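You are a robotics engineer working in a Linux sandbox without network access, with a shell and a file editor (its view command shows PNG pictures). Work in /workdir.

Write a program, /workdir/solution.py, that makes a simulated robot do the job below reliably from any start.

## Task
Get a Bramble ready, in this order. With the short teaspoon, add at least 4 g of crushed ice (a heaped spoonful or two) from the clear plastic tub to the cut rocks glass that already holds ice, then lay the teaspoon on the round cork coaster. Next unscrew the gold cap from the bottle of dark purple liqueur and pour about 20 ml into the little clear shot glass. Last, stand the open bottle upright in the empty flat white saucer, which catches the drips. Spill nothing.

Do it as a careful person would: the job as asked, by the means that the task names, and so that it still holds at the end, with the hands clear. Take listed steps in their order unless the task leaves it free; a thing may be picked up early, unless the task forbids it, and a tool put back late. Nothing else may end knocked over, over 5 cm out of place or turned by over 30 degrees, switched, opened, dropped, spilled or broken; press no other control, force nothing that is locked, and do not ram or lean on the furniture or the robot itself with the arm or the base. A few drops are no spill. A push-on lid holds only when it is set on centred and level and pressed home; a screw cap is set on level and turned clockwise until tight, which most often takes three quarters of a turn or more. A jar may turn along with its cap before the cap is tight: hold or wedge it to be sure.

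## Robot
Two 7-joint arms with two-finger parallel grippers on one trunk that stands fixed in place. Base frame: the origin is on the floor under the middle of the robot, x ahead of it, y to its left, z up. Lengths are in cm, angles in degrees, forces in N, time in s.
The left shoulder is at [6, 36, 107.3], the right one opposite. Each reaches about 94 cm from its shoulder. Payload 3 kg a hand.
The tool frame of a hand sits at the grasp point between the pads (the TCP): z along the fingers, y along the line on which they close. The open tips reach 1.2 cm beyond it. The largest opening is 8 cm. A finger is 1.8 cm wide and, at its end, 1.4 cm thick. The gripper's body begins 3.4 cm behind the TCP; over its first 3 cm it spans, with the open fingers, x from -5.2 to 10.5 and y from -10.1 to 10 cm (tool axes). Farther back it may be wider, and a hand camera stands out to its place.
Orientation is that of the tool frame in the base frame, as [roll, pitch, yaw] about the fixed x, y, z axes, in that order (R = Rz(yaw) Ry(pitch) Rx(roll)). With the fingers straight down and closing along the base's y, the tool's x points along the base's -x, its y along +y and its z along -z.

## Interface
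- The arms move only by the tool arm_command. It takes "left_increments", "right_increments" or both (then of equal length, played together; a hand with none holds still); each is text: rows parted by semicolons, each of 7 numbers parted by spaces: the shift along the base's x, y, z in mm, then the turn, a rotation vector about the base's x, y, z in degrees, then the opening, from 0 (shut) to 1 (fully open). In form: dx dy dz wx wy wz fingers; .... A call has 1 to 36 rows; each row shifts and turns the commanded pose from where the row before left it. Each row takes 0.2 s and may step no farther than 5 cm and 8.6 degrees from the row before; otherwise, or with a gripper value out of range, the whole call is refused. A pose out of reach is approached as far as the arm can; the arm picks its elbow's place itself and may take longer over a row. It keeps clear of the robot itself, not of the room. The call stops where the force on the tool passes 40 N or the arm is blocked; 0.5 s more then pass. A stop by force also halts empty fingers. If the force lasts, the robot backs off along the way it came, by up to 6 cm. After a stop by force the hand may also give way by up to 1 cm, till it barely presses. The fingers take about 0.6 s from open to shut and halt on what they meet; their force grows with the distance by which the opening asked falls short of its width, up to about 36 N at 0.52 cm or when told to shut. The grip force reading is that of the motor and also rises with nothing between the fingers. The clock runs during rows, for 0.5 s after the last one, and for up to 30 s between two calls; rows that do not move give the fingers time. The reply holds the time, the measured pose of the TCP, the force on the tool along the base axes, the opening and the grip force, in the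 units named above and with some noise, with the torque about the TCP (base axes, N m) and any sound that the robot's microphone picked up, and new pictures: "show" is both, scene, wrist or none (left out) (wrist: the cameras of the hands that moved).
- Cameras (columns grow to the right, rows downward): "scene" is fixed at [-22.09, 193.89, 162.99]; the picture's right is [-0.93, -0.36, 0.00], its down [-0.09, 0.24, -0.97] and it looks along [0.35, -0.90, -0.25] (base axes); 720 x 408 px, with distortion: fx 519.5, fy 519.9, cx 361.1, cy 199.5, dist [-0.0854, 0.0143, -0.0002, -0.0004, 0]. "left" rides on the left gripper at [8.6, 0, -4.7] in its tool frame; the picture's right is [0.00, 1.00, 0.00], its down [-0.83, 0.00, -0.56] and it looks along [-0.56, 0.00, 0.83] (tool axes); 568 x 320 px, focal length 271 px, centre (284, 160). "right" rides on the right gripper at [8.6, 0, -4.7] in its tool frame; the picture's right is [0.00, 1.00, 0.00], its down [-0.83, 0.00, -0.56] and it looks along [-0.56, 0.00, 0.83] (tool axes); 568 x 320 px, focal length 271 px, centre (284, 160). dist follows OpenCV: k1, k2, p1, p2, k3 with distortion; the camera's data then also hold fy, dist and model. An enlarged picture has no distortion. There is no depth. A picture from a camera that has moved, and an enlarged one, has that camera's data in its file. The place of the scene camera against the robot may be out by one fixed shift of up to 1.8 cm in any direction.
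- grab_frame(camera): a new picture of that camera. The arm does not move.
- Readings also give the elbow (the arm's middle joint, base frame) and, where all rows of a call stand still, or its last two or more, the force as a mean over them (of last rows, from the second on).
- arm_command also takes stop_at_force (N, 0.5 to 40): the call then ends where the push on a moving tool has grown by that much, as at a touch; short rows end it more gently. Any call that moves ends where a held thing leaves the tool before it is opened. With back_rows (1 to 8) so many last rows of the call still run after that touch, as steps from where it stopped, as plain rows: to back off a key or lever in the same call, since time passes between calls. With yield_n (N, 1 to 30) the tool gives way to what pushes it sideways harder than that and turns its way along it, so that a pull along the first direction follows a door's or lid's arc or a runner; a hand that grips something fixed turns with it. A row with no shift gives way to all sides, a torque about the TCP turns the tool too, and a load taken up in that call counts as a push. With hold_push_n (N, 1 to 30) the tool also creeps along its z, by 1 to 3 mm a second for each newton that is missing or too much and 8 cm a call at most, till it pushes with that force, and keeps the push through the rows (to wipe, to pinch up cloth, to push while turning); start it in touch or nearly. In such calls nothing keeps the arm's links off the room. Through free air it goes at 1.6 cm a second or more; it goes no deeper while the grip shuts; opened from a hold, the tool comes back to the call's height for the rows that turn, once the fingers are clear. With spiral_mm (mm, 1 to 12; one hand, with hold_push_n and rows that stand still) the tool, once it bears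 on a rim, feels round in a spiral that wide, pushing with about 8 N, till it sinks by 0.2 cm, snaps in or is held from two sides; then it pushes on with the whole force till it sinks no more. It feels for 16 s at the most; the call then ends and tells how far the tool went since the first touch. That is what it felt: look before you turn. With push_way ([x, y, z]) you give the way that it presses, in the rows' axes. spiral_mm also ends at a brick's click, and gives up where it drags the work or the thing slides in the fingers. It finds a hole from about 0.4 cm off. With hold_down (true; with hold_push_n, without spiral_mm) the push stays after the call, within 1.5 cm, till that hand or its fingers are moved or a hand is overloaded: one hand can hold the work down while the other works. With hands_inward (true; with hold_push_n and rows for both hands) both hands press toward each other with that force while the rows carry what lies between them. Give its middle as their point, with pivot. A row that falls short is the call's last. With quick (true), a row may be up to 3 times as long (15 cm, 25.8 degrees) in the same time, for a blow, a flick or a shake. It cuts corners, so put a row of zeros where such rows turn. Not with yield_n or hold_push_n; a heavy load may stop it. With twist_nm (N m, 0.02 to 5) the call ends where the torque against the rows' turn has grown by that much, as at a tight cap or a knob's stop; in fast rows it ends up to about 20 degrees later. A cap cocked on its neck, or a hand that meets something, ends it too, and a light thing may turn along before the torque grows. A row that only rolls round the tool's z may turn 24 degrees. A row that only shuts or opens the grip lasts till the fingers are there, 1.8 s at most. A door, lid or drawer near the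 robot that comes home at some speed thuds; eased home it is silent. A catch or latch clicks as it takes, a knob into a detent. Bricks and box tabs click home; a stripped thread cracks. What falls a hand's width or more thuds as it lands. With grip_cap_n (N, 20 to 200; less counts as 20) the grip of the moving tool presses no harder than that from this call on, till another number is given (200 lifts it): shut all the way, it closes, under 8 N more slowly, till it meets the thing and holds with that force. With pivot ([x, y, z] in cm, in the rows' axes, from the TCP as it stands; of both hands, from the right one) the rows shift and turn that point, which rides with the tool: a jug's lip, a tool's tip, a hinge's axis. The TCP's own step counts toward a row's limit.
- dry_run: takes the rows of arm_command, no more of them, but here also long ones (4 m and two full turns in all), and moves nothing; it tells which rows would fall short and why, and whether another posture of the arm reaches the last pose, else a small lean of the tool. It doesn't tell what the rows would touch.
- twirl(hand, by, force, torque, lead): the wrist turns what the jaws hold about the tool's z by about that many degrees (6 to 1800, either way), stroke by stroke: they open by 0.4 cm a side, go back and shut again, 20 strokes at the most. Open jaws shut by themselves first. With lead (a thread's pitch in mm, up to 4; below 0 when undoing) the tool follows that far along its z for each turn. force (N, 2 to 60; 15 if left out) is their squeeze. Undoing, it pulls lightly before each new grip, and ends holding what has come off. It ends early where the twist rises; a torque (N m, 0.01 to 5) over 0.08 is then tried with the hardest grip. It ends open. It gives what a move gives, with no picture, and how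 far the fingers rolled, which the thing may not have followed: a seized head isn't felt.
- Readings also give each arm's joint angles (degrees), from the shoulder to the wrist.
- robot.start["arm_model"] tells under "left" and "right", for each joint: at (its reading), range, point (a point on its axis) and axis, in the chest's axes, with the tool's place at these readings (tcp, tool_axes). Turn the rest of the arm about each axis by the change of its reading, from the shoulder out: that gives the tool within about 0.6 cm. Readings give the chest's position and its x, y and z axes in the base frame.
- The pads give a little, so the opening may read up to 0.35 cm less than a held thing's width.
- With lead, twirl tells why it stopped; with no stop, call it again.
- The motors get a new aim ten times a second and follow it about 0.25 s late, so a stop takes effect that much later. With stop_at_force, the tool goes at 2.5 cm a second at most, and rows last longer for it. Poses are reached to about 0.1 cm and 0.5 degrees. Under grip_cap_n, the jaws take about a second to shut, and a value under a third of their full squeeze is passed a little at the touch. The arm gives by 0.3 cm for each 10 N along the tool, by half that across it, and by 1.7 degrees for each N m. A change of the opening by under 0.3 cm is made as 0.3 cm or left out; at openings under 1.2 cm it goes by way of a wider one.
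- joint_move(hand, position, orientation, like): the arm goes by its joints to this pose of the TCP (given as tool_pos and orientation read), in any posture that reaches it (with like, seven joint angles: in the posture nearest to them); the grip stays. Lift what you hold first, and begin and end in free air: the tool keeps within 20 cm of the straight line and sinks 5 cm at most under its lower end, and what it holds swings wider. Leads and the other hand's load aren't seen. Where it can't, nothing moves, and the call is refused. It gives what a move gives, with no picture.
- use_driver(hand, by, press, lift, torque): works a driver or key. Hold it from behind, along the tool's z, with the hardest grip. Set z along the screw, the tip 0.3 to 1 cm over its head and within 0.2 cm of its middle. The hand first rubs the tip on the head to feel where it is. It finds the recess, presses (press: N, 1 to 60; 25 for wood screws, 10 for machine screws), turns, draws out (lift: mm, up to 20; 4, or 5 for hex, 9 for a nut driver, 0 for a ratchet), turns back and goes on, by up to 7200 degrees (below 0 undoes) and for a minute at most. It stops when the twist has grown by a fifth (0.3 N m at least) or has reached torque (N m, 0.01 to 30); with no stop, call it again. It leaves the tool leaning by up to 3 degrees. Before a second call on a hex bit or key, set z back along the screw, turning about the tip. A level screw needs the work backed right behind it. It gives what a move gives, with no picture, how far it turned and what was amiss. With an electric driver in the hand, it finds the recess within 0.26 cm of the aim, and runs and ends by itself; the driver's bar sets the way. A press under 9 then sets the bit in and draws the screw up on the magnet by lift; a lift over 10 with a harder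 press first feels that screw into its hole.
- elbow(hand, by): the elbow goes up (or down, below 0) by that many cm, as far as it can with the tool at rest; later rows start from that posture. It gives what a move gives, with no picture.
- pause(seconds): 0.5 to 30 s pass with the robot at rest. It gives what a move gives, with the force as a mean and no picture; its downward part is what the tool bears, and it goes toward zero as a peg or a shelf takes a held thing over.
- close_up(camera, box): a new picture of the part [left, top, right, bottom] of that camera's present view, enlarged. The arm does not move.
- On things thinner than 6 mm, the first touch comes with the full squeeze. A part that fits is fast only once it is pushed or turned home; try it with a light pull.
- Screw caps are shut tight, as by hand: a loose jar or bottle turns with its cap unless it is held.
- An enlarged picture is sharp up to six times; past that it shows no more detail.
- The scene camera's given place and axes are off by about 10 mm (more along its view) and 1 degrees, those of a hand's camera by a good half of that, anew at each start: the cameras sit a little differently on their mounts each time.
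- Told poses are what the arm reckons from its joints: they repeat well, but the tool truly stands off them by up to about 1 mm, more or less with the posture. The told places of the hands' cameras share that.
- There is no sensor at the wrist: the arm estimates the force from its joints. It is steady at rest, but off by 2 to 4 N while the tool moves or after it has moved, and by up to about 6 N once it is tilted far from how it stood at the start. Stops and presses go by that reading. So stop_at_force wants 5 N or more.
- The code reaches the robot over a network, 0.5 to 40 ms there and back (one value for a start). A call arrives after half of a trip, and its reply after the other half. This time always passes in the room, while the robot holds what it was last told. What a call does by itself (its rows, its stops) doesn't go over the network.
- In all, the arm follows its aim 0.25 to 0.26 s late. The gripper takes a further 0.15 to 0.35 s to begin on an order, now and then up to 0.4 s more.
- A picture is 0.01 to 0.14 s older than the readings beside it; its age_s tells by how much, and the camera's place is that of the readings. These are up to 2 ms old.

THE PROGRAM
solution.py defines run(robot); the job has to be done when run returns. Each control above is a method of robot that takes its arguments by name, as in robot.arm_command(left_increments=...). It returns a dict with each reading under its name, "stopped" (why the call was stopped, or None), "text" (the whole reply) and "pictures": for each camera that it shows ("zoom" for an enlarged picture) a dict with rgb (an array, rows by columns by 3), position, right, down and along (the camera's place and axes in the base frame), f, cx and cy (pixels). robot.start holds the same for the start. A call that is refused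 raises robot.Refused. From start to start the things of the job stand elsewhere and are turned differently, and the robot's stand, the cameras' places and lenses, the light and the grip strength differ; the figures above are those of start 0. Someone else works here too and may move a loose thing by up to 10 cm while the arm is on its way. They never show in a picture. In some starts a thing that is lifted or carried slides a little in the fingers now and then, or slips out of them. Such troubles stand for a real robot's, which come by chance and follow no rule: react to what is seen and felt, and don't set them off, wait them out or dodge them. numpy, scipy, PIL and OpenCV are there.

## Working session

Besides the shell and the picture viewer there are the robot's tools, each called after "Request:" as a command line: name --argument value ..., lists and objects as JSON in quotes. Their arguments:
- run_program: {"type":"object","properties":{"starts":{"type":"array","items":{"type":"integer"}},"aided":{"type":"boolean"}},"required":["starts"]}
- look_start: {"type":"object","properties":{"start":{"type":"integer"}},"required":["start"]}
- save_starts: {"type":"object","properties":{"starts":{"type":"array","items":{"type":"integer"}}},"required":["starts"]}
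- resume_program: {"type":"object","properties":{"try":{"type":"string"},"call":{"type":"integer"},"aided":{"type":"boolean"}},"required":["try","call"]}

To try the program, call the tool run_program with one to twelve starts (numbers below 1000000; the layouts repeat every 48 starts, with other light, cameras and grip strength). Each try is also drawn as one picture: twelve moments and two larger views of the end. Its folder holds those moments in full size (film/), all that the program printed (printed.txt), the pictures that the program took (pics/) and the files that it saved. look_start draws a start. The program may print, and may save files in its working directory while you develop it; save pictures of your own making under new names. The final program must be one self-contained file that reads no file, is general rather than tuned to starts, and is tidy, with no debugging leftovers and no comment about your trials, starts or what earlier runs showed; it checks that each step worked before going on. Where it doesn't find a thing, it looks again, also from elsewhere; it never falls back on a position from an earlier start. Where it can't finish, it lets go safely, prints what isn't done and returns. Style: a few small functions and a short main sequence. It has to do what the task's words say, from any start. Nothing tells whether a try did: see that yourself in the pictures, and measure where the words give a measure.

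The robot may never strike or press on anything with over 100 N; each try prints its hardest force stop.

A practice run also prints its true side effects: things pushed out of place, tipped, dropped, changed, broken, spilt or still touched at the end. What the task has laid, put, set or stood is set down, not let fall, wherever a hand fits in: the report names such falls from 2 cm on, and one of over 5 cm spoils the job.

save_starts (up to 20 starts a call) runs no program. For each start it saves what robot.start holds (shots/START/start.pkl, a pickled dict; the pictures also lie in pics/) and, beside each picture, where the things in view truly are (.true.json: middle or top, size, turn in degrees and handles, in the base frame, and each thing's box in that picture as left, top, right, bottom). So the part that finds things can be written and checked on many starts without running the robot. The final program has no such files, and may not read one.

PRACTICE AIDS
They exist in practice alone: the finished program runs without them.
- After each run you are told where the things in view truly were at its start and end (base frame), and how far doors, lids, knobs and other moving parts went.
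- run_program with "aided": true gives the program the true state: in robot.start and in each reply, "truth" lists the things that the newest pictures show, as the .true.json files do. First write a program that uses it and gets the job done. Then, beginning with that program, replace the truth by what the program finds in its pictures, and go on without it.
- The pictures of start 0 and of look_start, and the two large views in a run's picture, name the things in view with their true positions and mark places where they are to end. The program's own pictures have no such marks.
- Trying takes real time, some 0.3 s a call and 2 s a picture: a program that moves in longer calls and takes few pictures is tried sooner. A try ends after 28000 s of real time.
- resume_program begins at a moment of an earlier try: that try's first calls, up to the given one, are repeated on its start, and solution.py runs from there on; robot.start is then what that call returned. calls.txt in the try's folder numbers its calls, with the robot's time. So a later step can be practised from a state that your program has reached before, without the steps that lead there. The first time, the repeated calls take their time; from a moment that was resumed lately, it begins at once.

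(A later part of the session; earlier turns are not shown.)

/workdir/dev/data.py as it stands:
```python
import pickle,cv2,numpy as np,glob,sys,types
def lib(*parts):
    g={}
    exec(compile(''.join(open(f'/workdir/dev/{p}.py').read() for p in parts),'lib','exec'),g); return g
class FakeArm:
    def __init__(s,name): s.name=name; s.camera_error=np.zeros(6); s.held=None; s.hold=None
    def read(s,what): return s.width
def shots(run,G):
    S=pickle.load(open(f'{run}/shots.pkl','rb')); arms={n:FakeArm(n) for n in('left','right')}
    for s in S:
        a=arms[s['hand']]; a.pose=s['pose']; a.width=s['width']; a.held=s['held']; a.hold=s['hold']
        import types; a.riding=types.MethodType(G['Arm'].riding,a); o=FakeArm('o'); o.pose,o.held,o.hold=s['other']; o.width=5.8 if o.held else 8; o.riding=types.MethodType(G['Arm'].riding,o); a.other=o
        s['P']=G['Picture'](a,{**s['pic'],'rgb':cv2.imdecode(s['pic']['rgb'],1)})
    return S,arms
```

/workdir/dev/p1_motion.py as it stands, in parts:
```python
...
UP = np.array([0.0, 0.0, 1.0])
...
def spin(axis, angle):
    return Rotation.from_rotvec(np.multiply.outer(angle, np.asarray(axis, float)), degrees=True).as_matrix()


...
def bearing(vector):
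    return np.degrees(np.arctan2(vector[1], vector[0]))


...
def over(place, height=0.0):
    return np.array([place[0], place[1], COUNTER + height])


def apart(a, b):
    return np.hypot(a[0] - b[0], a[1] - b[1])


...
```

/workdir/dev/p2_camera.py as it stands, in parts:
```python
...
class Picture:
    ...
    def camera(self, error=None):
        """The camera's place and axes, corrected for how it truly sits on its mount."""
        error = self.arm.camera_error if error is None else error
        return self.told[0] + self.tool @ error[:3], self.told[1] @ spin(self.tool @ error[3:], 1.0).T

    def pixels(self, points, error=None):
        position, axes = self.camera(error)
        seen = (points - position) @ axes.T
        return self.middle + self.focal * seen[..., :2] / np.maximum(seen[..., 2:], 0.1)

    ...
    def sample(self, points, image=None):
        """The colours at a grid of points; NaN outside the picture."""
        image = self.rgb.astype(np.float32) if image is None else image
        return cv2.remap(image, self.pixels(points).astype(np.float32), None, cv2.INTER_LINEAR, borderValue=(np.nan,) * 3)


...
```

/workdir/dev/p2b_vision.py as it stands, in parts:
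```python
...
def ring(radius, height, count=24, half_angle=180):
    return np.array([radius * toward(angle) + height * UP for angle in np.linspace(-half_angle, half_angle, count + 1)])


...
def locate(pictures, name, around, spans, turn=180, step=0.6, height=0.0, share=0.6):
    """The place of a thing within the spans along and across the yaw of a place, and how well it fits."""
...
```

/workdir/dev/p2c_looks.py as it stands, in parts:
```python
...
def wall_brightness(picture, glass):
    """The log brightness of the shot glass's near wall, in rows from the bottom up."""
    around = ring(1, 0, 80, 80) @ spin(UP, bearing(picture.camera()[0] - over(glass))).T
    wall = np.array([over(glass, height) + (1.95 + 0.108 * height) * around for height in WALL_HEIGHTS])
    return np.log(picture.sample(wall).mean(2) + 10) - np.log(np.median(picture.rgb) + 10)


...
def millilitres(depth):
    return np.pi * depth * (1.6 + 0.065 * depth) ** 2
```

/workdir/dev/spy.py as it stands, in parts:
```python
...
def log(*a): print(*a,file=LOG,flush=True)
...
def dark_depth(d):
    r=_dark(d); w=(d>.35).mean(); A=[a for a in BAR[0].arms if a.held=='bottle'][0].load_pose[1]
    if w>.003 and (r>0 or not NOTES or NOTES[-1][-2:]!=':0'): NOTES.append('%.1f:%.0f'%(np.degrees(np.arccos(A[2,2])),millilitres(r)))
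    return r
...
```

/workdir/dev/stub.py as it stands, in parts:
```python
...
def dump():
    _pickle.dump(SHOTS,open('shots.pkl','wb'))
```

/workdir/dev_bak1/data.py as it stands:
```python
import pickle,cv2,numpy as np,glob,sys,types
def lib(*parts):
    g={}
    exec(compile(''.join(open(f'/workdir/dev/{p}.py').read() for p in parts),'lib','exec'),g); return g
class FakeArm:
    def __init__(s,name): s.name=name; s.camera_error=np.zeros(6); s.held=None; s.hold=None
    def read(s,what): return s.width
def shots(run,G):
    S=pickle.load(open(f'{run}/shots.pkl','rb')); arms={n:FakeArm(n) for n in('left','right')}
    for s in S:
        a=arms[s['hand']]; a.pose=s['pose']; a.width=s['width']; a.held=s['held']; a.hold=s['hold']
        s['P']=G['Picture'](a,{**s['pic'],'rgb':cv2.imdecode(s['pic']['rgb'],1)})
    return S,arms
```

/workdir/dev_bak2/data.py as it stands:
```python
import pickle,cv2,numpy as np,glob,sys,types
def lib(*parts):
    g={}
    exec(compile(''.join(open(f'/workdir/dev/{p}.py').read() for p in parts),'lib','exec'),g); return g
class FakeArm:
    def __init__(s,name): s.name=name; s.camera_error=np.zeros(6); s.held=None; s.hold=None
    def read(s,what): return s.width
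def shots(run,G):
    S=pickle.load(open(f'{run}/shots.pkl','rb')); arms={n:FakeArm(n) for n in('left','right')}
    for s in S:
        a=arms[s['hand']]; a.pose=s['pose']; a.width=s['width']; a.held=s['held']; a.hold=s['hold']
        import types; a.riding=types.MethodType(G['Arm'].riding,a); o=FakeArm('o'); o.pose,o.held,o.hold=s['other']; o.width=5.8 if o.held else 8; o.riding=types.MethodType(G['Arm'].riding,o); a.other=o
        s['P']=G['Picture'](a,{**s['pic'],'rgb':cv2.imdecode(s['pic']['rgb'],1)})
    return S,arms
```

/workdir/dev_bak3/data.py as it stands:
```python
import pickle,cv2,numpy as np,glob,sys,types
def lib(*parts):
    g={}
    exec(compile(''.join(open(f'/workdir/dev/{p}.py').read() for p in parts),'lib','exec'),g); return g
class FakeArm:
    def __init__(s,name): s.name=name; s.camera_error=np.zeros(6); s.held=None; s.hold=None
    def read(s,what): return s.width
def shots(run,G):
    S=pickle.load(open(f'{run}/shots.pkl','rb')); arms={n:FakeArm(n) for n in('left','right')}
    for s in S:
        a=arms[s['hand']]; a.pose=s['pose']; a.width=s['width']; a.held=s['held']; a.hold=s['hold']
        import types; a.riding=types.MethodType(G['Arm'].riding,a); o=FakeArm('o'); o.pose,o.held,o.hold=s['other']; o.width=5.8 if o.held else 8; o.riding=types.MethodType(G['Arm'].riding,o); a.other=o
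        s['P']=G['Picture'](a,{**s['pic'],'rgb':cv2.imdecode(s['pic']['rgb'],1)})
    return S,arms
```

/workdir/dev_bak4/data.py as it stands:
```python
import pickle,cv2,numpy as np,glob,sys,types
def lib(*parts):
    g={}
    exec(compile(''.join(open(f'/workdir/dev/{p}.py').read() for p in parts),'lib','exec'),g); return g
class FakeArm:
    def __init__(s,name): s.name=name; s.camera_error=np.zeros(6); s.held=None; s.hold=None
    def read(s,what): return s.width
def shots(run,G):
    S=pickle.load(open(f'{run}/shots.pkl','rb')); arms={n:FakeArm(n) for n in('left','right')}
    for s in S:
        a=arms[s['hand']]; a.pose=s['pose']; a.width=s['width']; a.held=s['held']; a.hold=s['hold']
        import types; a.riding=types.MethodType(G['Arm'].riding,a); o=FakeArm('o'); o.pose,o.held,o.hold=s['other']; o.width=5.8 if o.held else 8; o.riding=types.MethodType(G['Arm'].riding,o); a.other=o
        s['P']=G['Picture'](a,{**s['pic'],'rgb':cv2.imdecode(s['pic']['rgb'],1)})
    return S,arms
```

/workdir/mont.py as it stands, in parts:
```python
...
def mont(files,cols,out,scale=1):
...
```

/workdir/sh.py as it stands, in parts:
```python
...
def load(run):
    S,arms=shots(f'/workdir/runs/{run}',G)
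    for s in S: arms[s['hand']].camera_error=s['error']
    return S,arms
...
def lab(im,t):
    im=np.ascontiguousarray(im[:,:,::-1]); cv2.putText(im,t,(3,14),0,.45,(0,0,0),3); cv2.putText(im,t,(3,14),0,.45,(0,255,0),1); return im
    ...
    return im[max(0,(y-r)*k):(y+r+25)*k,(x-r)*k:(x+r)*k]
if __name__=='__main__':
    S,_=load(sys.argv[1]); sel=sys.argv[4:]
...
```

Request:
run_program --starts '[26,18,19,20,22,23,24,25]' --aided true

```text
start 26: the program ran to its end; ended at 456 s after 337 calls; force stops 0; side effects: none; picture: runs/030_start26/film.png
truly, at the start (base frame, cm): teaspoon middle [57.1, 19.9, 90.7], turned 122.0 degrees; ice tub middle [72.0, 25.0, 94.3], turned 90.0 degrees; cut rocks glass middle [68.0, 7.9, 94.8], turned 7.0 degrees; spare coaster middle [57.0, 43.8, 90.3], turned -33.0 degrees; blackberry liqueur bottle middle [67.5, -12.5, 101.1], turned 168.0 degrees; shot glass middle [58.4, 3.0, 93.0], turned 11.0 degrees; lemon slice dish middle [61.1, -31.0, 90.9], turned -21.0 degrees; lid middle [67.5, -12.5, 111.6], turned 168.0 degrees
truly, at the end (base frame, cm): teaspoon middle [56.9, 44.5, 91.2], turned -80.0 degrees; ice tub middle [72.0, 25.0, 94.3], turned 90.0 degrees; cut rocks glass middle [68.0, 7.9, 94.8], turned 7.0 degrees; spare coaster middle [57.0, 43.8, 90.3], turned -33.0 degrees; blackberry liqueur bottle middle [61.3, -31.1, 101.6], turned 157.0 degrees; shot glass middle [58.4, 3.0, 93.0], turned 11.0 degrees; lemon slice dish middle [61.1, -31.0, 90.9], turned -21.0 degrees; lid middle [53.9, 56.6, 91.0], turned 170.0 degrees; lemon half middle [58.0, -75.0, 94.0], turned 140.0 degrees
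= survey 0-58 cpu 30 roc 0.1 coa 0.2 bot 0.1 sho 0.1 sau 0.1 tub 0.1 tea 0.7 board 85
  sight teaspoon left True miss 0.8/3 ['0.44', '0.40'] shot 13 t 76.2
= add_ice 58-225 cpu 23 ice 3.0-6.8 1.39 0.30 1.59 0.34
= uncap 250-322 cpu 3 cap [ 0.   0.  -0.1] 0.80
= pour 344-423 cpu 10 85.4:0 86.1:3 86.1:6 86.1:10 86.1:11 86.1:15 86.1:17 86.1:18 86.1:19 86.1:19 86.1:20 81.5:20
Done: the ice is in, and 20 ml are poured.
end 456 real 1254

start 18: the program ran to its end; ended at 380 s after 318 calls; force stops 0; side effects: none; picture: runs/030_start18/film.png
truly, at the start (base frame, cm): teaspoon middle [57.5, 21.0, 90.7], turned -92.0 degrees; ice tub middle [77.0, 30.0, 94.3], turned 90.0 degrees; cut rocks glass middle [68.1, 10.8, 94.8], turned -134.0 degrees; spare coaster middle [59.5, 38.5, 90.3], turned 46.0 degrees; blackberry liqueur bottle middle [75.2, -12.6, 101.1], turned 0.0 degrees; shot glass middle [65.9, -2.4, 93.0], turned 141.0 degrees; lemon slice dish middle [68.2, -29.6, 90.9], turned -37.0 degrees; lid middle [75.2, -12.6, 111.6], turned -1.0 degrees
truly, at the end (base frame, cm): teaspoon middle [59.6, 39.0, 91.2], turned -101.0 degrees; ice tub middle [77.0, 30.0, 94.3], turned 90.0 degrees; cut rocks glass middle [68.1, 10.8, 94.8], turned -134.0 degrees; spare coaster middle [59.5, 38.5, 90.3], turned 46.0 degrees; blackberry liqueur bottle middle [69.0, -28.5, 101.6], turned -45.0 degrees; shot glass middle [65.9, -2.4, 93.0], turned 141.0 degrees; lemon slice dish middle [68.2, -29.6, 90.9], turned -37.0 degrees
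truly, parts that move: top bar drawer unit drawer slides from 0 (shut) to 475 (open) mm: 0 at the start, 0 to 0 on the way, 0 at the end
= survey 0-55 cpu 30 roc 0.2 coa 0.1 bot 0.1 sho 0.1 sau 0.1 tub 0.1 tea 0.2 board 85
= add_ice 55-156 cpu 13 ice 2.8-6.6 1.47 0.35 1.65 0.55
= uncap 179-238 cpu 3 cap [ 0.   0.1 -0.3] 0.85
  refit neck False off [-0.2 -0.   0. ] -0 -> [-0.2 -0.   0. ] -0 w 5.94 shot 39 0.41
= pour 262-350 cpu 12 91.1:0 91.4:4 91.4:9 91.4:10 91.4:13 91.4:13 92.0:15 92.0:18 92.0:21 86.7:21
Done: the ice is in, and 21 ml are poured.
end 380 real 1089

start 19: the program ran to its end; ended at 466 s after 365 calls; force stops 0; side effects: none; picture: runs/030_start19/film.png
truly, at the start (base frame, cm): teaspoon middle [46.0, 29.0, 90.7], turned 92.0 degrees; ice tub middle [67.0, 30.0, 94.3], turned 90.0 degrees; cut rocks glass middle [65.1, 8.6, 94.8], turned 90.0 degrees; spare coaster middle [58.6, 48.8, 90.3], turned -140.0 degrees; blackberry liqueur bottle middle [54.2, -13.7, 101.1], turned 147.0 degrees; shot glass middle [51.6, 3.4, 93.0], turned -18.0 degrees; lemon slice dish middle [55.7, -29.4, 90.9], turned -112.0 degrees; lid middle [54.2, -13.7, 111.6], turned 147.0 degrees
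truly, at the end (base frame, cm): teaspoon middle [58.3, 49.5, 91.2], turned -61.0 degrees; ice tub middle [67.0, 30.0, 94.3], turned 90.0 degrees; cut rocks glass middle [65.1, 8.6, 94.8], turned 89.0 degrees; spare coaster middle [58.6, 48.7, 90.3], turned -140.0 degrees; blackberry liqueur bottle middle [55.3, -29.4, 101.6], turned 109.0 degrees; shot glass middle [51.6, 3.4, 93.0], turned -18.0 degrees; lemon slice dish middle [55.7, -29.4, 90.9], turned -112.0 degrees; lemon half middle [53.0, -70.0, 94.0], turned 140.0 degrees; lemon half middle [59.0, -61.5, 94.0], turned -170.0 degrees
= survey 0-59 cpu 30 roc 0.1 coa 0.0 bot 0.1 sho 0.0 sau 0.1 tub 0.1 tea 0.2 board 86
  ** MOVED teaspoon [46.  29.  90.7] -> [48.1 24.3 90.7] yaw 92.0 90.0 tilt 16 t 77.8 80.9
  ** MOVED teaspoon [48.1 24.2 90.7] -> [49.5 20.9 90.7] yaw 90.0 90.0 tilt 18 t 80.9 84.3
  stop: arm_command stopped in row 4 (left hand): the held thing left the tool; the commanded pose is now the measured one t 119.0 ['add_ice', 'take_spoon', 'follow']
Setback: the left arm did not get there: stopped in row 4 (left hand): the held thing left the tool; the commanded pose is now the measured one.
  refit empty bowl True off [-0.9  0.1 -0.4] 7 -> [ 0.   0.  -0.1] 0 w 0.56 shot 31 0.70
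= add_ice 59-248 cpu 32 ice 2.6-6.4 ice 2.8-6.6 1.52 0.72 1.61 0.46
= uncap 272-330 cpu 4 cap [-0.1  0.   0.1] 0.83
= pour 353-434 cpu 11 86.8:0 86.7:5 86.7:9 86.7:9 87.3:10 87.3:14 87.3:17 87.3:18 87.3:19 87.6:22 82.9:23
Done: the ice is in, and 23 ml are poured.
end 466 real 1249

start 20: the program ran to its end; ended at 391 s after 319 calls; force stops 0; side effects: none; picture: runs/030_start20/film.png
truly, at the start (base frame, cm): teaspoon middle [59.7, 17.0, 90.7], turned 60.0 degrees; ice tub middle [77.0, 25.0, 94.3], turned 90.0 degrees; cut rocks glass middle [76.4, 5.6, 94.8], turned 145.0 degrees; spare coaster middle [59.8, 36.8, 90.3], turned 118.0 degrees; blackberry liqueur bottle middle [57.9, -10.5, 101.1], turned 177.0 degrees; shot glass middle [69.8, -7.7, 93.0], turned 9.0 degrees; lemon slice dish middle [65.7, -32.7, 90.9], turned -40.0 degrees; lid middle [57.9, -10.5, 111.6], turned 177.0 degrees
truly, at the end (base frame, cm): teaspoon middle [59.7, 37.4, 91.2], turned -80.0 degrees; ice tub middle [77.0, 25.0, 94.3], turned 90.0 degrees; cut rocks glass middle [76.4, 5.6, 94.8], turned 145.0 degrees; spare coaster middle [59.8, 36.8, 90.3], turned 118.0 degrees; blackberry liqueur bottle middle [65.5, -32.5, 101.6], turned 137.0 degrees; shot glass middle [69.8, -7.7, 93.0], turned 9.0 degrees; lemon slice dish middle [65.7, -32.7, 90.9], turned -40.0 degrees
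= survey 0-58 cpu 31 roc 0.3 coa 0.1 bot 0.1 sho 0.3 sau 0.0 tub 0.1 tea 0.3 board 84
= add_ice 58-170 cpu 12 ice 2.6-6.4 1.34 0.27 1.41 0.27
= uncap 194-253 cpu 4 cap [-0.1  0.1 -0.2] 0.86
= pour 275-361 cpu 11 81.2:0 86.7:6 86.7:8 86.7:10 86.7:13 86.7:14 86.7:15 86.7:16 87.4:17 87.4:19 82.6:16 82.6:15 82.6:17 82.6:20 78.1:20
  sight bottle right True miss 1.3/0 ['0.55', '0.55'] shot 87 t 380.0
Done: the ice is in, and 20 ml are poured.
end 391 real 1071

start 22: the program ran to its end; ended at 443 s after 336 calls; force stops 0; side effects: none; picture: runs/030_start22/film.png
truly, at the start (base frame, cm): teaspoon middle [53.8, 21.5, 90.7], turned -104.0 degrees; ice tub middle [72.0, 25.0, 94.3], turned 90.0 degrees; cut rocks glass middle [65.7, 7.8, 94.8], turned -86.0 degrees; spare coaster middle [57.2, 43.0, 90.3], turned 106.0 degrees; blackberry liqueur bottle middle [67.7, -14.1, 101.1], turned 112.0 degrees; shot glass middle [60.0, -1.5, 93.0], turned -15.0 degrees; lemon slice dish middle [56.0, -47.8, 90.9], turned 130.0 degrees; lid middle [67.7, -14.1, 111.6], turned 112.0 degrees
truly, at the end (base frame, cm): teaspoon middle [57.3, 43.8, 91.2], turned -100.0 degrees; ice tub middle [72.0, 25.0, 94.3], turned 90.0 degrees; cut rocks glass middle [65.7, 7.8, 94.8], turned -86.0 degrees; spare coaster middle [57.2, 43.0, 90.3], turned 106.0 degrees; blackberry liqueur bottle middle [56.0, -47.2, 101.6], turned 47.0 degrees; shot glass middle [60.0, -1.5, 93.0], turned -15.0 degrees; lemon slice dish middle [56.0, -47.8, 90.9], turned 130.0 degrees; lemon half middle [58.0, -75.0, 94.0], turned 140.0 degrees
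truly, parts that move: top bar drawer unit drawer slides from 0 (shut) to 475 (open) mm: 0 at the start, 0 to 0 on the way, 0 at the end; second bar drawer unit drawer slides from 0 (shut) to 475 (open) mm: 0 at the start, 0 to 0 on the way, 0 at the end
= survey 0-60 cpu 31 roc 0.1 coa 0.3 bot 0.0 sho 0.1 sau 0.1 tub 0.4 tea 0.4 board 85
= add_ice 60-216 cpu 23 ice 2.4-6.2 1.28 0.52 1.30 0.32
= uncap 240-308 cpu 3 cap [-0.1 -0.1 -0.1] 0.83
= pour 332-411 cpu 12 88.4:0 88.4:3 88.4:5 88.4:6 88.8:7 88.8:8 89.3:8 89.3:14 89.3:17 89.3:18 89.7:21 84.7:21
  sight bottle right True miss 0.8/0 ['0.64'] shot 86 t 430.8
Done: the ice is in, and 21 ml are poured.
end 443 real 1204

start 23: the program ran to its end; ended at 429 s after 342 calls; force stops 0; side effects: none; picture: runs/030_start23/film.png
truly, at the start (base frame, cm): teaspoon middle [56.8, 27.5, 90.7], turned -85.0 degrees; ice tub middle [77.0, 30.0, 94.3], turned 90.0 degrees; cut rocks glass middle [76.7, 13.7, 94.8], turned 127.0 degrees; spare coaster middle [67.2, 48.8, 90.3], turned 27.0 degrees; blackberry liqueur bottle middle [75.4, 0.2, 101.1], turned -50.0 degrees; shot glass middle [61.5, 8.1, 93.0], turned -150.0 degrees; lemon slice dish middle [61.5, -27.1, 90.9], turned -7.0 degrees; lid middle [75.4, 0.2, 111.6], turned -50.0 degrees
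truly, at the end (base frame, cm): teaspoon middle [66.9, 49.4, 91.2], turned -61.0 degrees; ice tub middle [77.0, 30.0, 94.3], turned 90.0 degrees; cut rocks glass middle [76.7, 13.7, 94.8], turned 127.0 degrees; spare coaster middle [67.2, 48.8, 90.3], turned 27.0 degrees; blackberry liqueur bottle middle [60.7, -27.6, 101.6], turned 2.0 degrees; shot glass middle [61.5, 8.1, 93.0], turned -150.0 degrees; lemon slice dish middle [61.5, -27.1, 90.9], turned -7.0 degrees
truly, parts that move: top bar drawer unit drawer slides from 0 (shut) to 475 (open) mm: 0 at the start, 0 to 0 on the way, 0 at the end
= survey 0-56 cpu 30 roc 0.1 coa 0.1 bot 0.2 sho 0.1 sau 0.1 tub 0.2 tea 0.1 board 84
= add_ice 56-154 cpu 12 ice 2.6-6.4 1.12 0.26 1.50 0.28
= uncap 178-247 cpu 3 cap [-0.  0. -0.] 0.82
= pour 270-347 cpu 10 85.6:0 86.2:5 86.2:11 86.2:13 86.2:15 86.2:16 86.2:18 86.2:20 81.2:19
Setback: the right arm did not get there: it fell short.
  sight bottle right True miss 1.4/0 ['0.56', '0.56'] shot 75 t 387.6
  sight bottle right True miss 1.2/0 ['0.58', '0.58'] shot 76 t 392.6
  sight bottle right True miss 1.6/0 ['0.53', '0.43'] shot 77 t 394.0
  sight bottle right True miss 1.2/0 ['0.52', '0.36'] shot 78 t 395.1
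  sight bottle right True miss 0.9/0 ['0.63'] shot 80 t 417.1
Done: the ice is in, and 19 ml are poured.
end 429 real 1134

start 24: the program ran to its end; ended at 535 s after 566 calls; force stops 0; side effects: none; picture: runs/030_start24/film.png
truly, at the start (base frame, cm): teaspoon middle [53.6, 16.4, 90.7], turned -116.0 degrees; ice tub middle [72.0, 25.0, 94.3], turned 90.0 degrees; cut rocks glass middle [71.2, 9.5, 94.8], turned -164.0 degrees; spare coaster middle [58.6, 30.3, 90.3], turned 94.0 degrees; blackberry liqueur bottle middle [64.8, -5.5, 101.1], turned -106.0 degrees; shot glass middle [56.3, 3.2, 93.0], turned -46.0 degrees; lemon slice dish middle [63.8, -44.1, 90.9], turned 51.0 degrees; lid middle [64.8, -5.5, 111.6], turned -106.0 degrees
truly, at the end (base frame, cm): teaspoon middle [58.1, 31.1, 91.2], turned -60.0 degrees; ice tub middle [72.0, 25.0, 94.3], turned 90.0 degrees; cut rocks glass middle [71.2, 9.5, 94.8], turned -164.0 degrees; spare coaster middle [58.6, 30.2, 90.3], turned 94.0 degrees; blackberry liqueur bottle middle [63.5, -43.6, 101.6], turned -176.0 degrees; shot glass middle [56.3, 3.2, 93.0], turned -46.0 degrees; lemon slice dish middle [63.8, -44.1, 90.9], turned 51.0 degrees; lemon half middle [58.0, -75.0, 94.0], turned 140.0 degrees
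= survey 0-57 cpu 30 roc 0.2 coa 0.1 bot 0.2 sho 0.0 sau 0.2 tub 0.1 tea 0.3 board 83
= add_ice 57-211 cpu 19 ice 3.0-7.0 1.64 0.40 1.48 0.33
= uncap 235-305 cpu 4 cap [0.  0.1 0.1] 0.84
= pour 326-500 cpu 15 73.9:0 85.5:3 85.5:6 85.5:8 85.5:9 86.1:10 86.1:13 86.1:15 86.1:18 86.1:19 80.9:12 80.9:11 81.5:11 81.5:13 81.5:10 81.5:13 81.5:14 81.8:14 82.4:11 82.4:14 82.4:12 82.4:11 82.8:12 82.8:14 82.8:14 83.4:13 83.4:14 83.4:12 83.7:13 83.7:14 84.3:14 84.3:12 84.3:15 84.3:15 84.7:11 84.7:12 85.2:15 85.3:11 85.3:14 85.3:15 85.3:15 85.6:14 85.6:12 86.2:14 86.2:22 81.0:12 81.3:14 81.3:12 81.3:12 81.9:14 81.9:12 81.9:10 81.9:10 82.2:13 82.2:13 82.2:14 82.8:12 82.8:12 83.2:12 83.1:16 83.1:14 83.1:14 83.7:14 83.7:16 83.7:16 84.1:12 84.1:14 84.1:14 84.6:14 84.4:16 84.4:13 84.8:17 84.8:14 84.8:15 85.4:14 85.4:12 85.4:13 85.8:15 85.7:16 86.4:14 86.4:14 86.4:27 81.8:12 81.8:12 81.8:13 81.8:14 82.4:12 82.3:14 82.3:15 82.7:15 82.7:15 82.7:17 82.7:14 83.3:14 83.3:16 83.3:15 83.6:13 83.6:14 83.6:17 83.6:15 84.3:13 84.2:14 84.2:14 84.6:15 84.6:17 84.6:15 85.2:15 85.2:15 85.2:15 85.6:14 85.5:13 86.2:17 86.2:19 86.2:16 86.2:17 86.2:17 86.5:27 81.6:15 81.6:15 81.9:18 76.9:18
Done: the ice is in, and 18 ml are poured.
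end 535 real 1931

start 25: the program ran to its end; ended at 380 s after 308 calls; force stops 0; side effects: none; picture: runs/030_start25/film.png
truly, at the start (base frame, cm): teaspoon middle [51.4, 19.1, 90.7], turned 41.0 degrees; ice tub middle [67.0, 25.0, 94.3], turned 90.0 degrees; cut rocks glass middle [66.2, 0.0, 94.8], turned -11.0 degrees; spare coaster middle [52.8, 40.5, 90.3], turned -68.0 degrees; blackberry liqueur bottle middle [48.3, -18.4, 101.1], turned -109.0 degrees; shot glass middle [55.5, -3.3, 93.0], turned -80.0 degrees; lemon slice dish middle [58.3, -33.6, 90.9], turned -50.0 degrees; lid middle [48.3, -18.4, 111.6], turned -109.0 degrees; steel shaker middle [84.5, -27.5, 99.8], turned 90.0 degrees; bar spoon middle [76.6, -34.5, 91.4], turned 91.0 degrees; spirit measure middle [79.5, -17.5, 95.4], turned 90.0 degrees
truly, at the end (base frame, cm): teaspoon middle [52.6, 41.1, 91.2], turned -80.0 degrees; ice tub middle [67.0, 25.0, 94.3], turned 90.0 degrees; cut rocks glass middle [66.2, 0.0, 94.8], turned -11.0 degrees; spare coaster middle [52.8, 40.4, 90.3], turned -68.0 degrees; blackberry liqueur bottle middle [58.2, -33.4, 101.6], turned -153.0 degrees; shot glass middle [55.5, -3.3, 93.0], turned -80.0 degrees; lemon slice dish middle [58.3, -33.6, 90.9], turned -50.0 degrees; lemon half middle [53.0, -75.0, 94.0], turned 140.0 degrees; lemon half middle [59.0, -66.5, 94.0], turned -170.0 degrees
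= survey 0-56 cpu 29 roc 0.1 coa 0.1 bot 0.1 sho 0.2 sau 0.1 tub 0.2 tea 0.2 board 85
= add_ice 56-162 cpu 14 ice 3.0-6.8 1.43 0.33 1.41 0.28
= uncap 186-244 cpu 4 cap [-0.   0.1  0. ] 0.86
= pour 267-349 cpu 11 86.8:0 87.2:4 87.2:6 87.2:6 87.2:9 87.2:10 87.6:9 87.6:12 87.6:15 87.6:17 87.6:17 87.6:19 83.2:19
  sight bottle right True miss 1.0/0 ['0.59', '0.59'] shot 82 t 366.7
Done: the ice is in, and 19 ml are poured.
end 380 real 1022
```

```bash
cd /workdir && cat > t75.py <<'EOF'
"""pour pictures with the darkening maps"""
from sh import *
ims=[]
for a in sys.argv[1:]:
    run,sel=a.split(':'); S,_=load(run); T=[s for s in S if s['tag']=='trickle']; g=T[0]['places']['shot glass']; b=wall_brightness(T[0]['P'],g)
    for i in map(int,sel.split(',')):
        s=T[i]; d=b-wall_brightness(s['P'],g); im=cv2.resize(s['P'].rgb,(300,300),interpolation=cv2.INTER_AREA)
        m=cv2.resize(np.uint8(np.clip(np.nan_to_num(d)[::-1]*150+60,0,255)),(120,300)); ims.append(lab(np.hstack([im,np.dstack([m]*3)]),f'{run[4:]} {i}/{len(T)} {millilitres(dark_depth(d)):.0f}'))
mont(ims,4,'v/a.png')
EOF
python3 t75.py 030_start24:0,38,39,40,41,42,80,-1 030_start20:0,-6,-5,-1
```

```text
(no output)
```

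View /workdir/v/a.png

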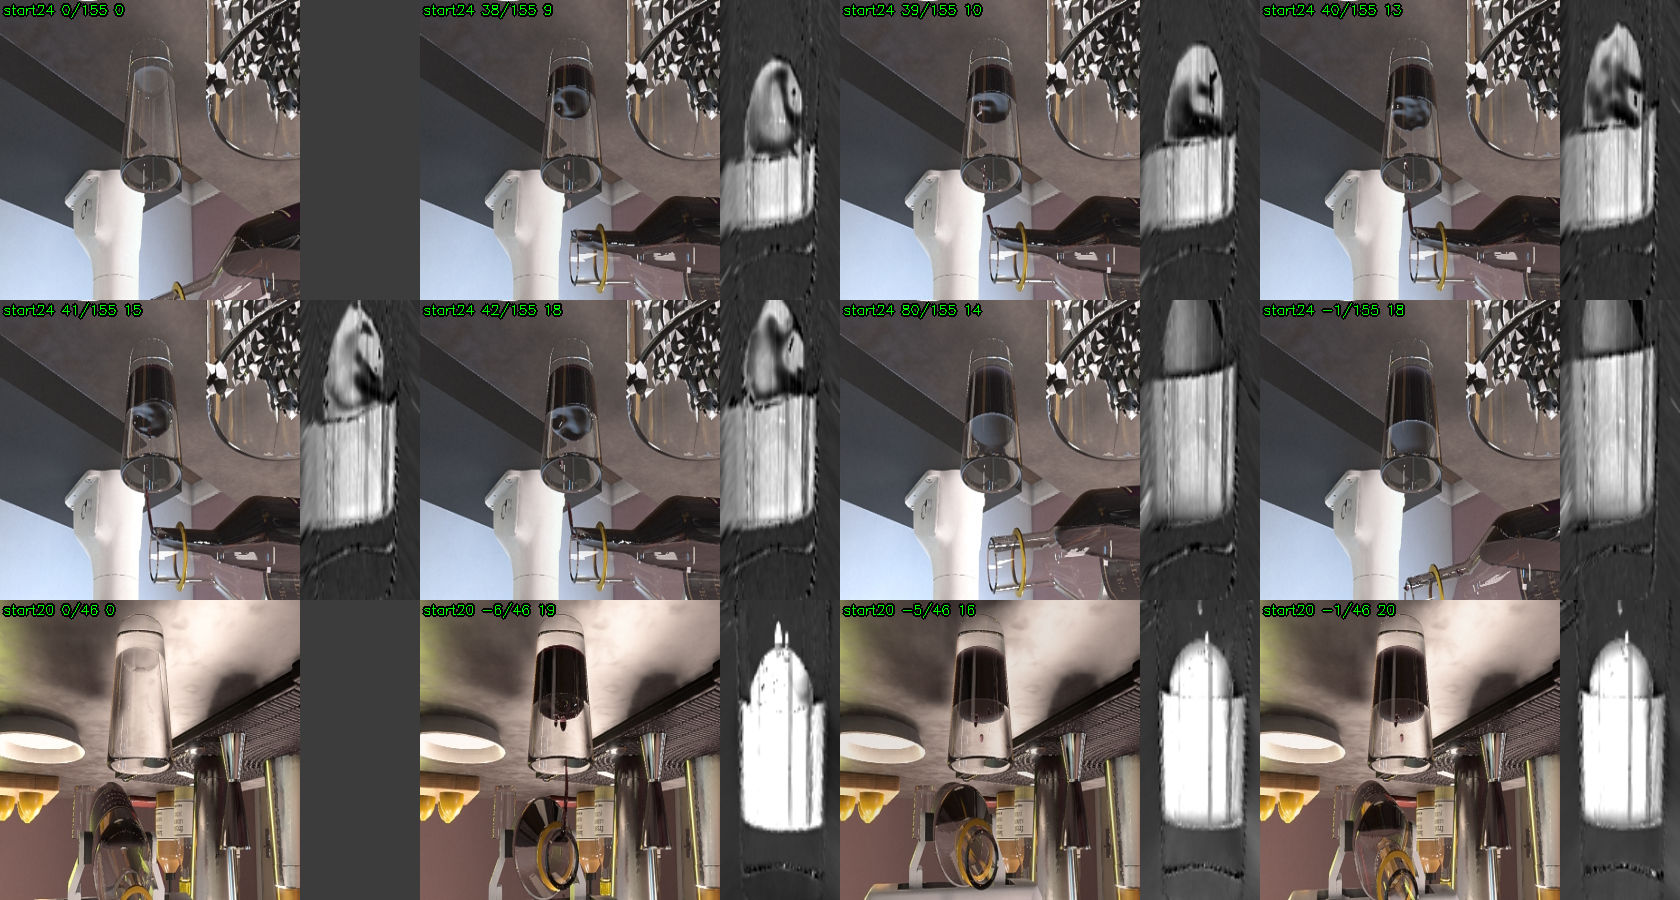

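```bash
cd /workdir && cat > t76.py <<'EOF'
"""cache the pour pictures"""
from sh import *
import os,pickle
D={}
for d in sorted(glob.glob('runs/0*/shots.pkl')):
    run=d.split('/')[1]
    try: S,_=load(run)
    except Exception as e: print(run,e); continue
    T=[s for s in S if s['tag']=='trickle']
    if len(T)<5: continue
    g=T[0]['places']['shot glass']; T[0]['P'].arm.camera_error=T[0]['error']
    g2,sc=locate([T[0]['P']],'shot glass',g,(.6,.6)); eye=T[0]['P'].camera()[0]; v=eye-over(g,3)
    print(run,len(T),T[0]['P'].rgb.shape[:2],'d %.0f down %.0f'%(np.linalg.norm(v),np.degrees(np.arcsin(v[2]/np.linalg.norm(v)))),'%.2f %.2f'%(apart(g,g2),sc),end=' | ')
    D[run]=(g,g2)
pickle.dump(D,open('v/pours.pkl','wb'))
EOF
python3 t76.py
```

```text
020_start1 39 (320, 568) d 23 down 26 0.24 0.82 | 020_start10 358 (320, 568) d 42 down 16 0.87 0.60 | 020_start12 34 (320, 568) d 32 down 25 0.39 0.60 | 020_start28 38 (320, 568) d 21 down 16 0.09 0.69 | 020_start3 37 (320, 568) d 22 down 26 0.19 0.68 | 020_start7 37 (320, 568) d 21 down 17 0.13 0.64 | 023_start10 326 (320, 568) d 30 down 17 0.67 0.58 | 023_start13 62 (320, 568) d 22 down 26 0.15 0.73 | 023_start21 37 (320, 568) d 31 down 26 0.07 0.66 | 023_start26 37 (320, 568) d 23 down 25 0.42 0.72 | 023_start28 78 (320, 568) d 21 down 16 0.09 0.69 | 023_start4 42 (320, 568) d 23 down 26 0.72 0.69 | 023_start6 88 (320, 568) d 23 down 25 0.20 0.73 | 025_start0 39 (320, 568) d 24 down 26 0.33 0.72 | 025_start10 68 (320, 568) d 22 down 27 0.15 0.80 | 025_start11 35 (320, 568) d 23 down 15 0.33 0.63 | 025_start12 36 (320, 568) d 32 down 25 0.47 0.55 | 025_start14 48 (320, 568) d 22 down 26 0.21 0.76 | 025_start15 41 (320, 568) d 22 down 27 0.30 0.68 | 025_start16 44 (320, 568) d 23 down 26 0.15 0.74 | 025_start17 36 (320, 568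) d 23 down 26 0.28 0.69 | 030_start18 46 (320, 568) d 31 down 17 0.73 0.57 | 030_start19 38 (320, 568) d 22 down 25 0.13 0.77 | 030_start20 46 (320, 568) d 22 down 16 0.09 0.71 | 030_start22 42 (320, 568) d 29 down 26 0.19 0.81 | 030_start23 35 (320, 568) d 23 down 26 0.07 0.72 | 030_start24 155 (320, 568) d 32 down 26 0.27 0.80 | 030_start25 41 (320, 568) d 23 down 26 0.24 0.72 | 030_start26 37 (320, 568) d 23 down 25 0.30 0.70 | 
```

```bash
cd /workdir && cat > lv.py <<'EOF'
from sh import *
import pickle
LEVELS=np.arange(0.6,5.2,0.04)
def rad(h): return 1.42+0.13*h
def logim(P): return np.log(cv2.GaussianBlur(P.rgb.mean(2,dtype=np.float32),(0,0),1)+10)-np.float32(np.log(np.median(P.rgb)+10))
def rings(P,g,R=rad):
    around=ring(1,0,72)[:-1]@spin(UP,bearing(P.camera()[0]-over(g))).T
    return np.array([over(g,h)+R(h)*around for h in LEVELS])
def level(P,ref,g,n=4,sat=.3):
    pts=rings(P,g); D=P.sample(pts,ref-logim(P)); ang=np.abs(np.linspace(-180,180,73)[:-1])
    step=np.clip(np.nan_to_num(np.roll(D,n,0)-np.roll(D,-n,0)),-sat,sat)[n:-n]/sat
    near,far=ang<60,ang>120
    bot=-step[:,near].mean(1); top=step[:,near|far].mean(1)
    return bot,top,step
def pick(bot,top,n=4):
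    def peak(v):
        v=cv2.GaussianBlur(v.astype(np.float32)[:,None],(0,0),2)[:,0]; return v.argmax(),v.max()
    b,sb=peak(np.where(LEVELS[n:-n]<2.4,bot,-1)); t,st=peak(np.where(np.arange(len(top))>b,top,-1))
    return LEVELS[n+b],LEVELS[n+t],sb,st
if __name__=='__main__':
    D=pickle.load(open('v/pours.pkl','rb')); ims=[]
    for run,(g0,g) in D.items():
        S,_=load(run); T=[s for s in S if s['tag']=='trickle']
        if len(T)>200: continue
        ref=logim(T[0]['P']); P=T[-1]['P']; b,t,sb,st=pick(*level(P,ref,g)[:2])
        im=P.rgb.copy(); k=2; im=cv2.resize(im,None,fx=k,fy=k,interpolation=cv2.INTER_CUBIC)
        A=spin(UP,bearing(P.camera()[0]-over(g)))
        for h,r in((b,ring(rad(b),0,8,80)),(t,ring(rad(t),0,18))):
            for x,y in P.pixels(over(g,h)+r@A.T): cv2.circle(im,(int((x+.5)*k),int((y+.5)*k)),2,(0,255,0),-1)
        x,y=(P.pixels(over(g,3))*k).astype(int); im=np.pad(im,((200,200),(200,200),(0,0)))[y+200-150:y+200+150,x+200-105:x+200+105][::-1,::-1]
        old=millilitres(dark_depth(wall_brightness(T[0]['P'],g0)-wall_brightness(P,g0)))
        im=lab(im,f'{run[1:3]}/{run[9:]} {old:.0f}>{millilitres(t-b):.0f} b{b:.2f}'); cv2.putText(im,f'{sb:.2f} {st:.2f}',(3,292),0,.45,(0,255,255),1); ims.append(im)
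    mont(ims,9,'v/a.png')
EOF
python3 lv.py
```

```text
(no output)
```

View /workdir/v/a.png

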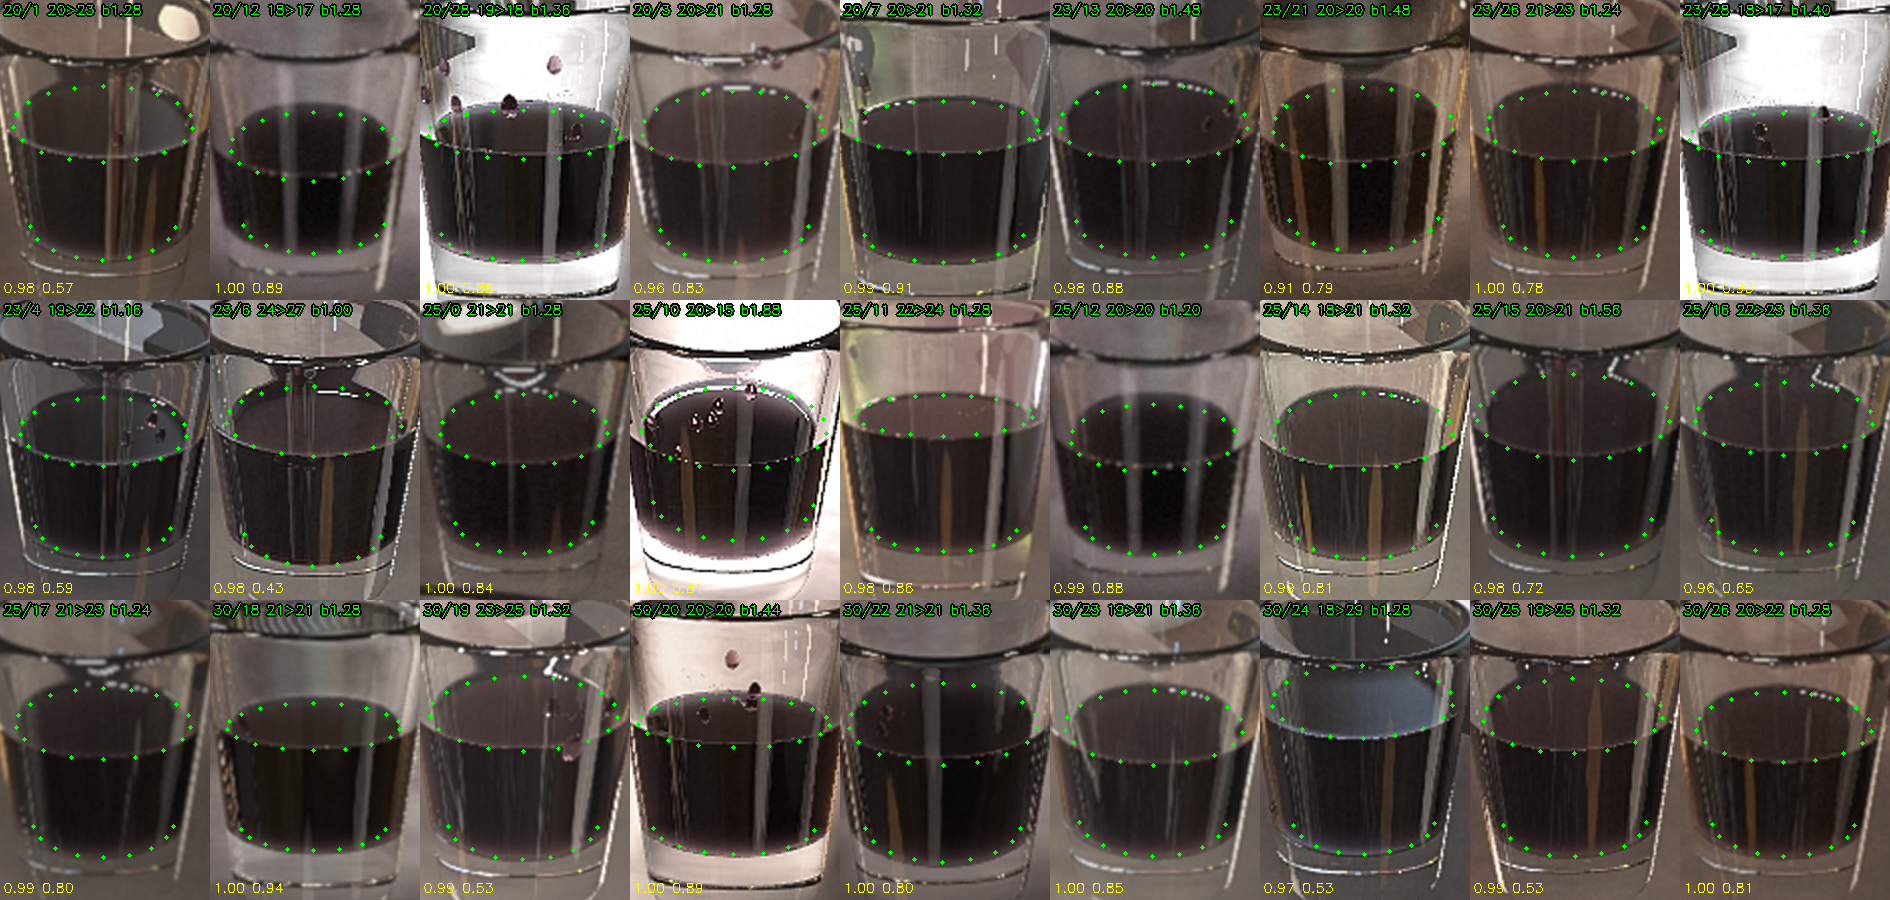

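```bash
cd /workdir && cat > t77.py <<'EOF'
from lv import *
D=pickle.load(open('v/pours.pkl','rb')); ims=[]
for run in ('020_start1','025_start10','030_start20','025_start14'):
    g=D[run][1]; S,_=load(run); T=[s for s in S if s['tag']=='trickle']; ref=logim(T[0]['P'])
    first=next(i for i,s in enumerate(T) if pick(*level(s['P'],ref,g)[:2])[2]>.4)
    for i in (0,first-1,first,first+1):
        P=T[i]['P']; k=4; im=cv2.resize(P.rgb,None,fx=k,fy=k,interpolation=cv2.INTER_CUBIC); A=spin(UP,bearing(P.camera()[0]-over(g)))
        if i==0:
            for h,r,c in((1.2,1.6,(0,255,0)),(0,1.85,(255,255,0))):
                for x,y in P.pixels(over(g,h)+ring(r,0,18)@A.T): cv2.circle(im,(int((x+.5)*k),int((y+.5)*k)),2,c,-1)
        else:
            for h in(1.0,1.2,1.4):
                for sgn in(1,-1): x,y=P.pixels(over(g,h)+A@[sgn*rad(h),0,0]); cv2.circle(im,(int((x+.5)*k),int((y+.5)*k)),2,(0,255,0),-1)
        x,y=(P.pixels(over(g,1.5))*k).astype(int); im=np.pad(im,((300,300),(300,300),(0,0)))[y+300-150:y+300+150,x+300-200:x+300+200][::-1,::-1]
        ims.append(lab(np.uint8(255*(im/255)**.7),f'{run} {i}'))
mont(ims,4,'v/a.png')
EOF
python3 t77.py
```

```text
(no output)
```

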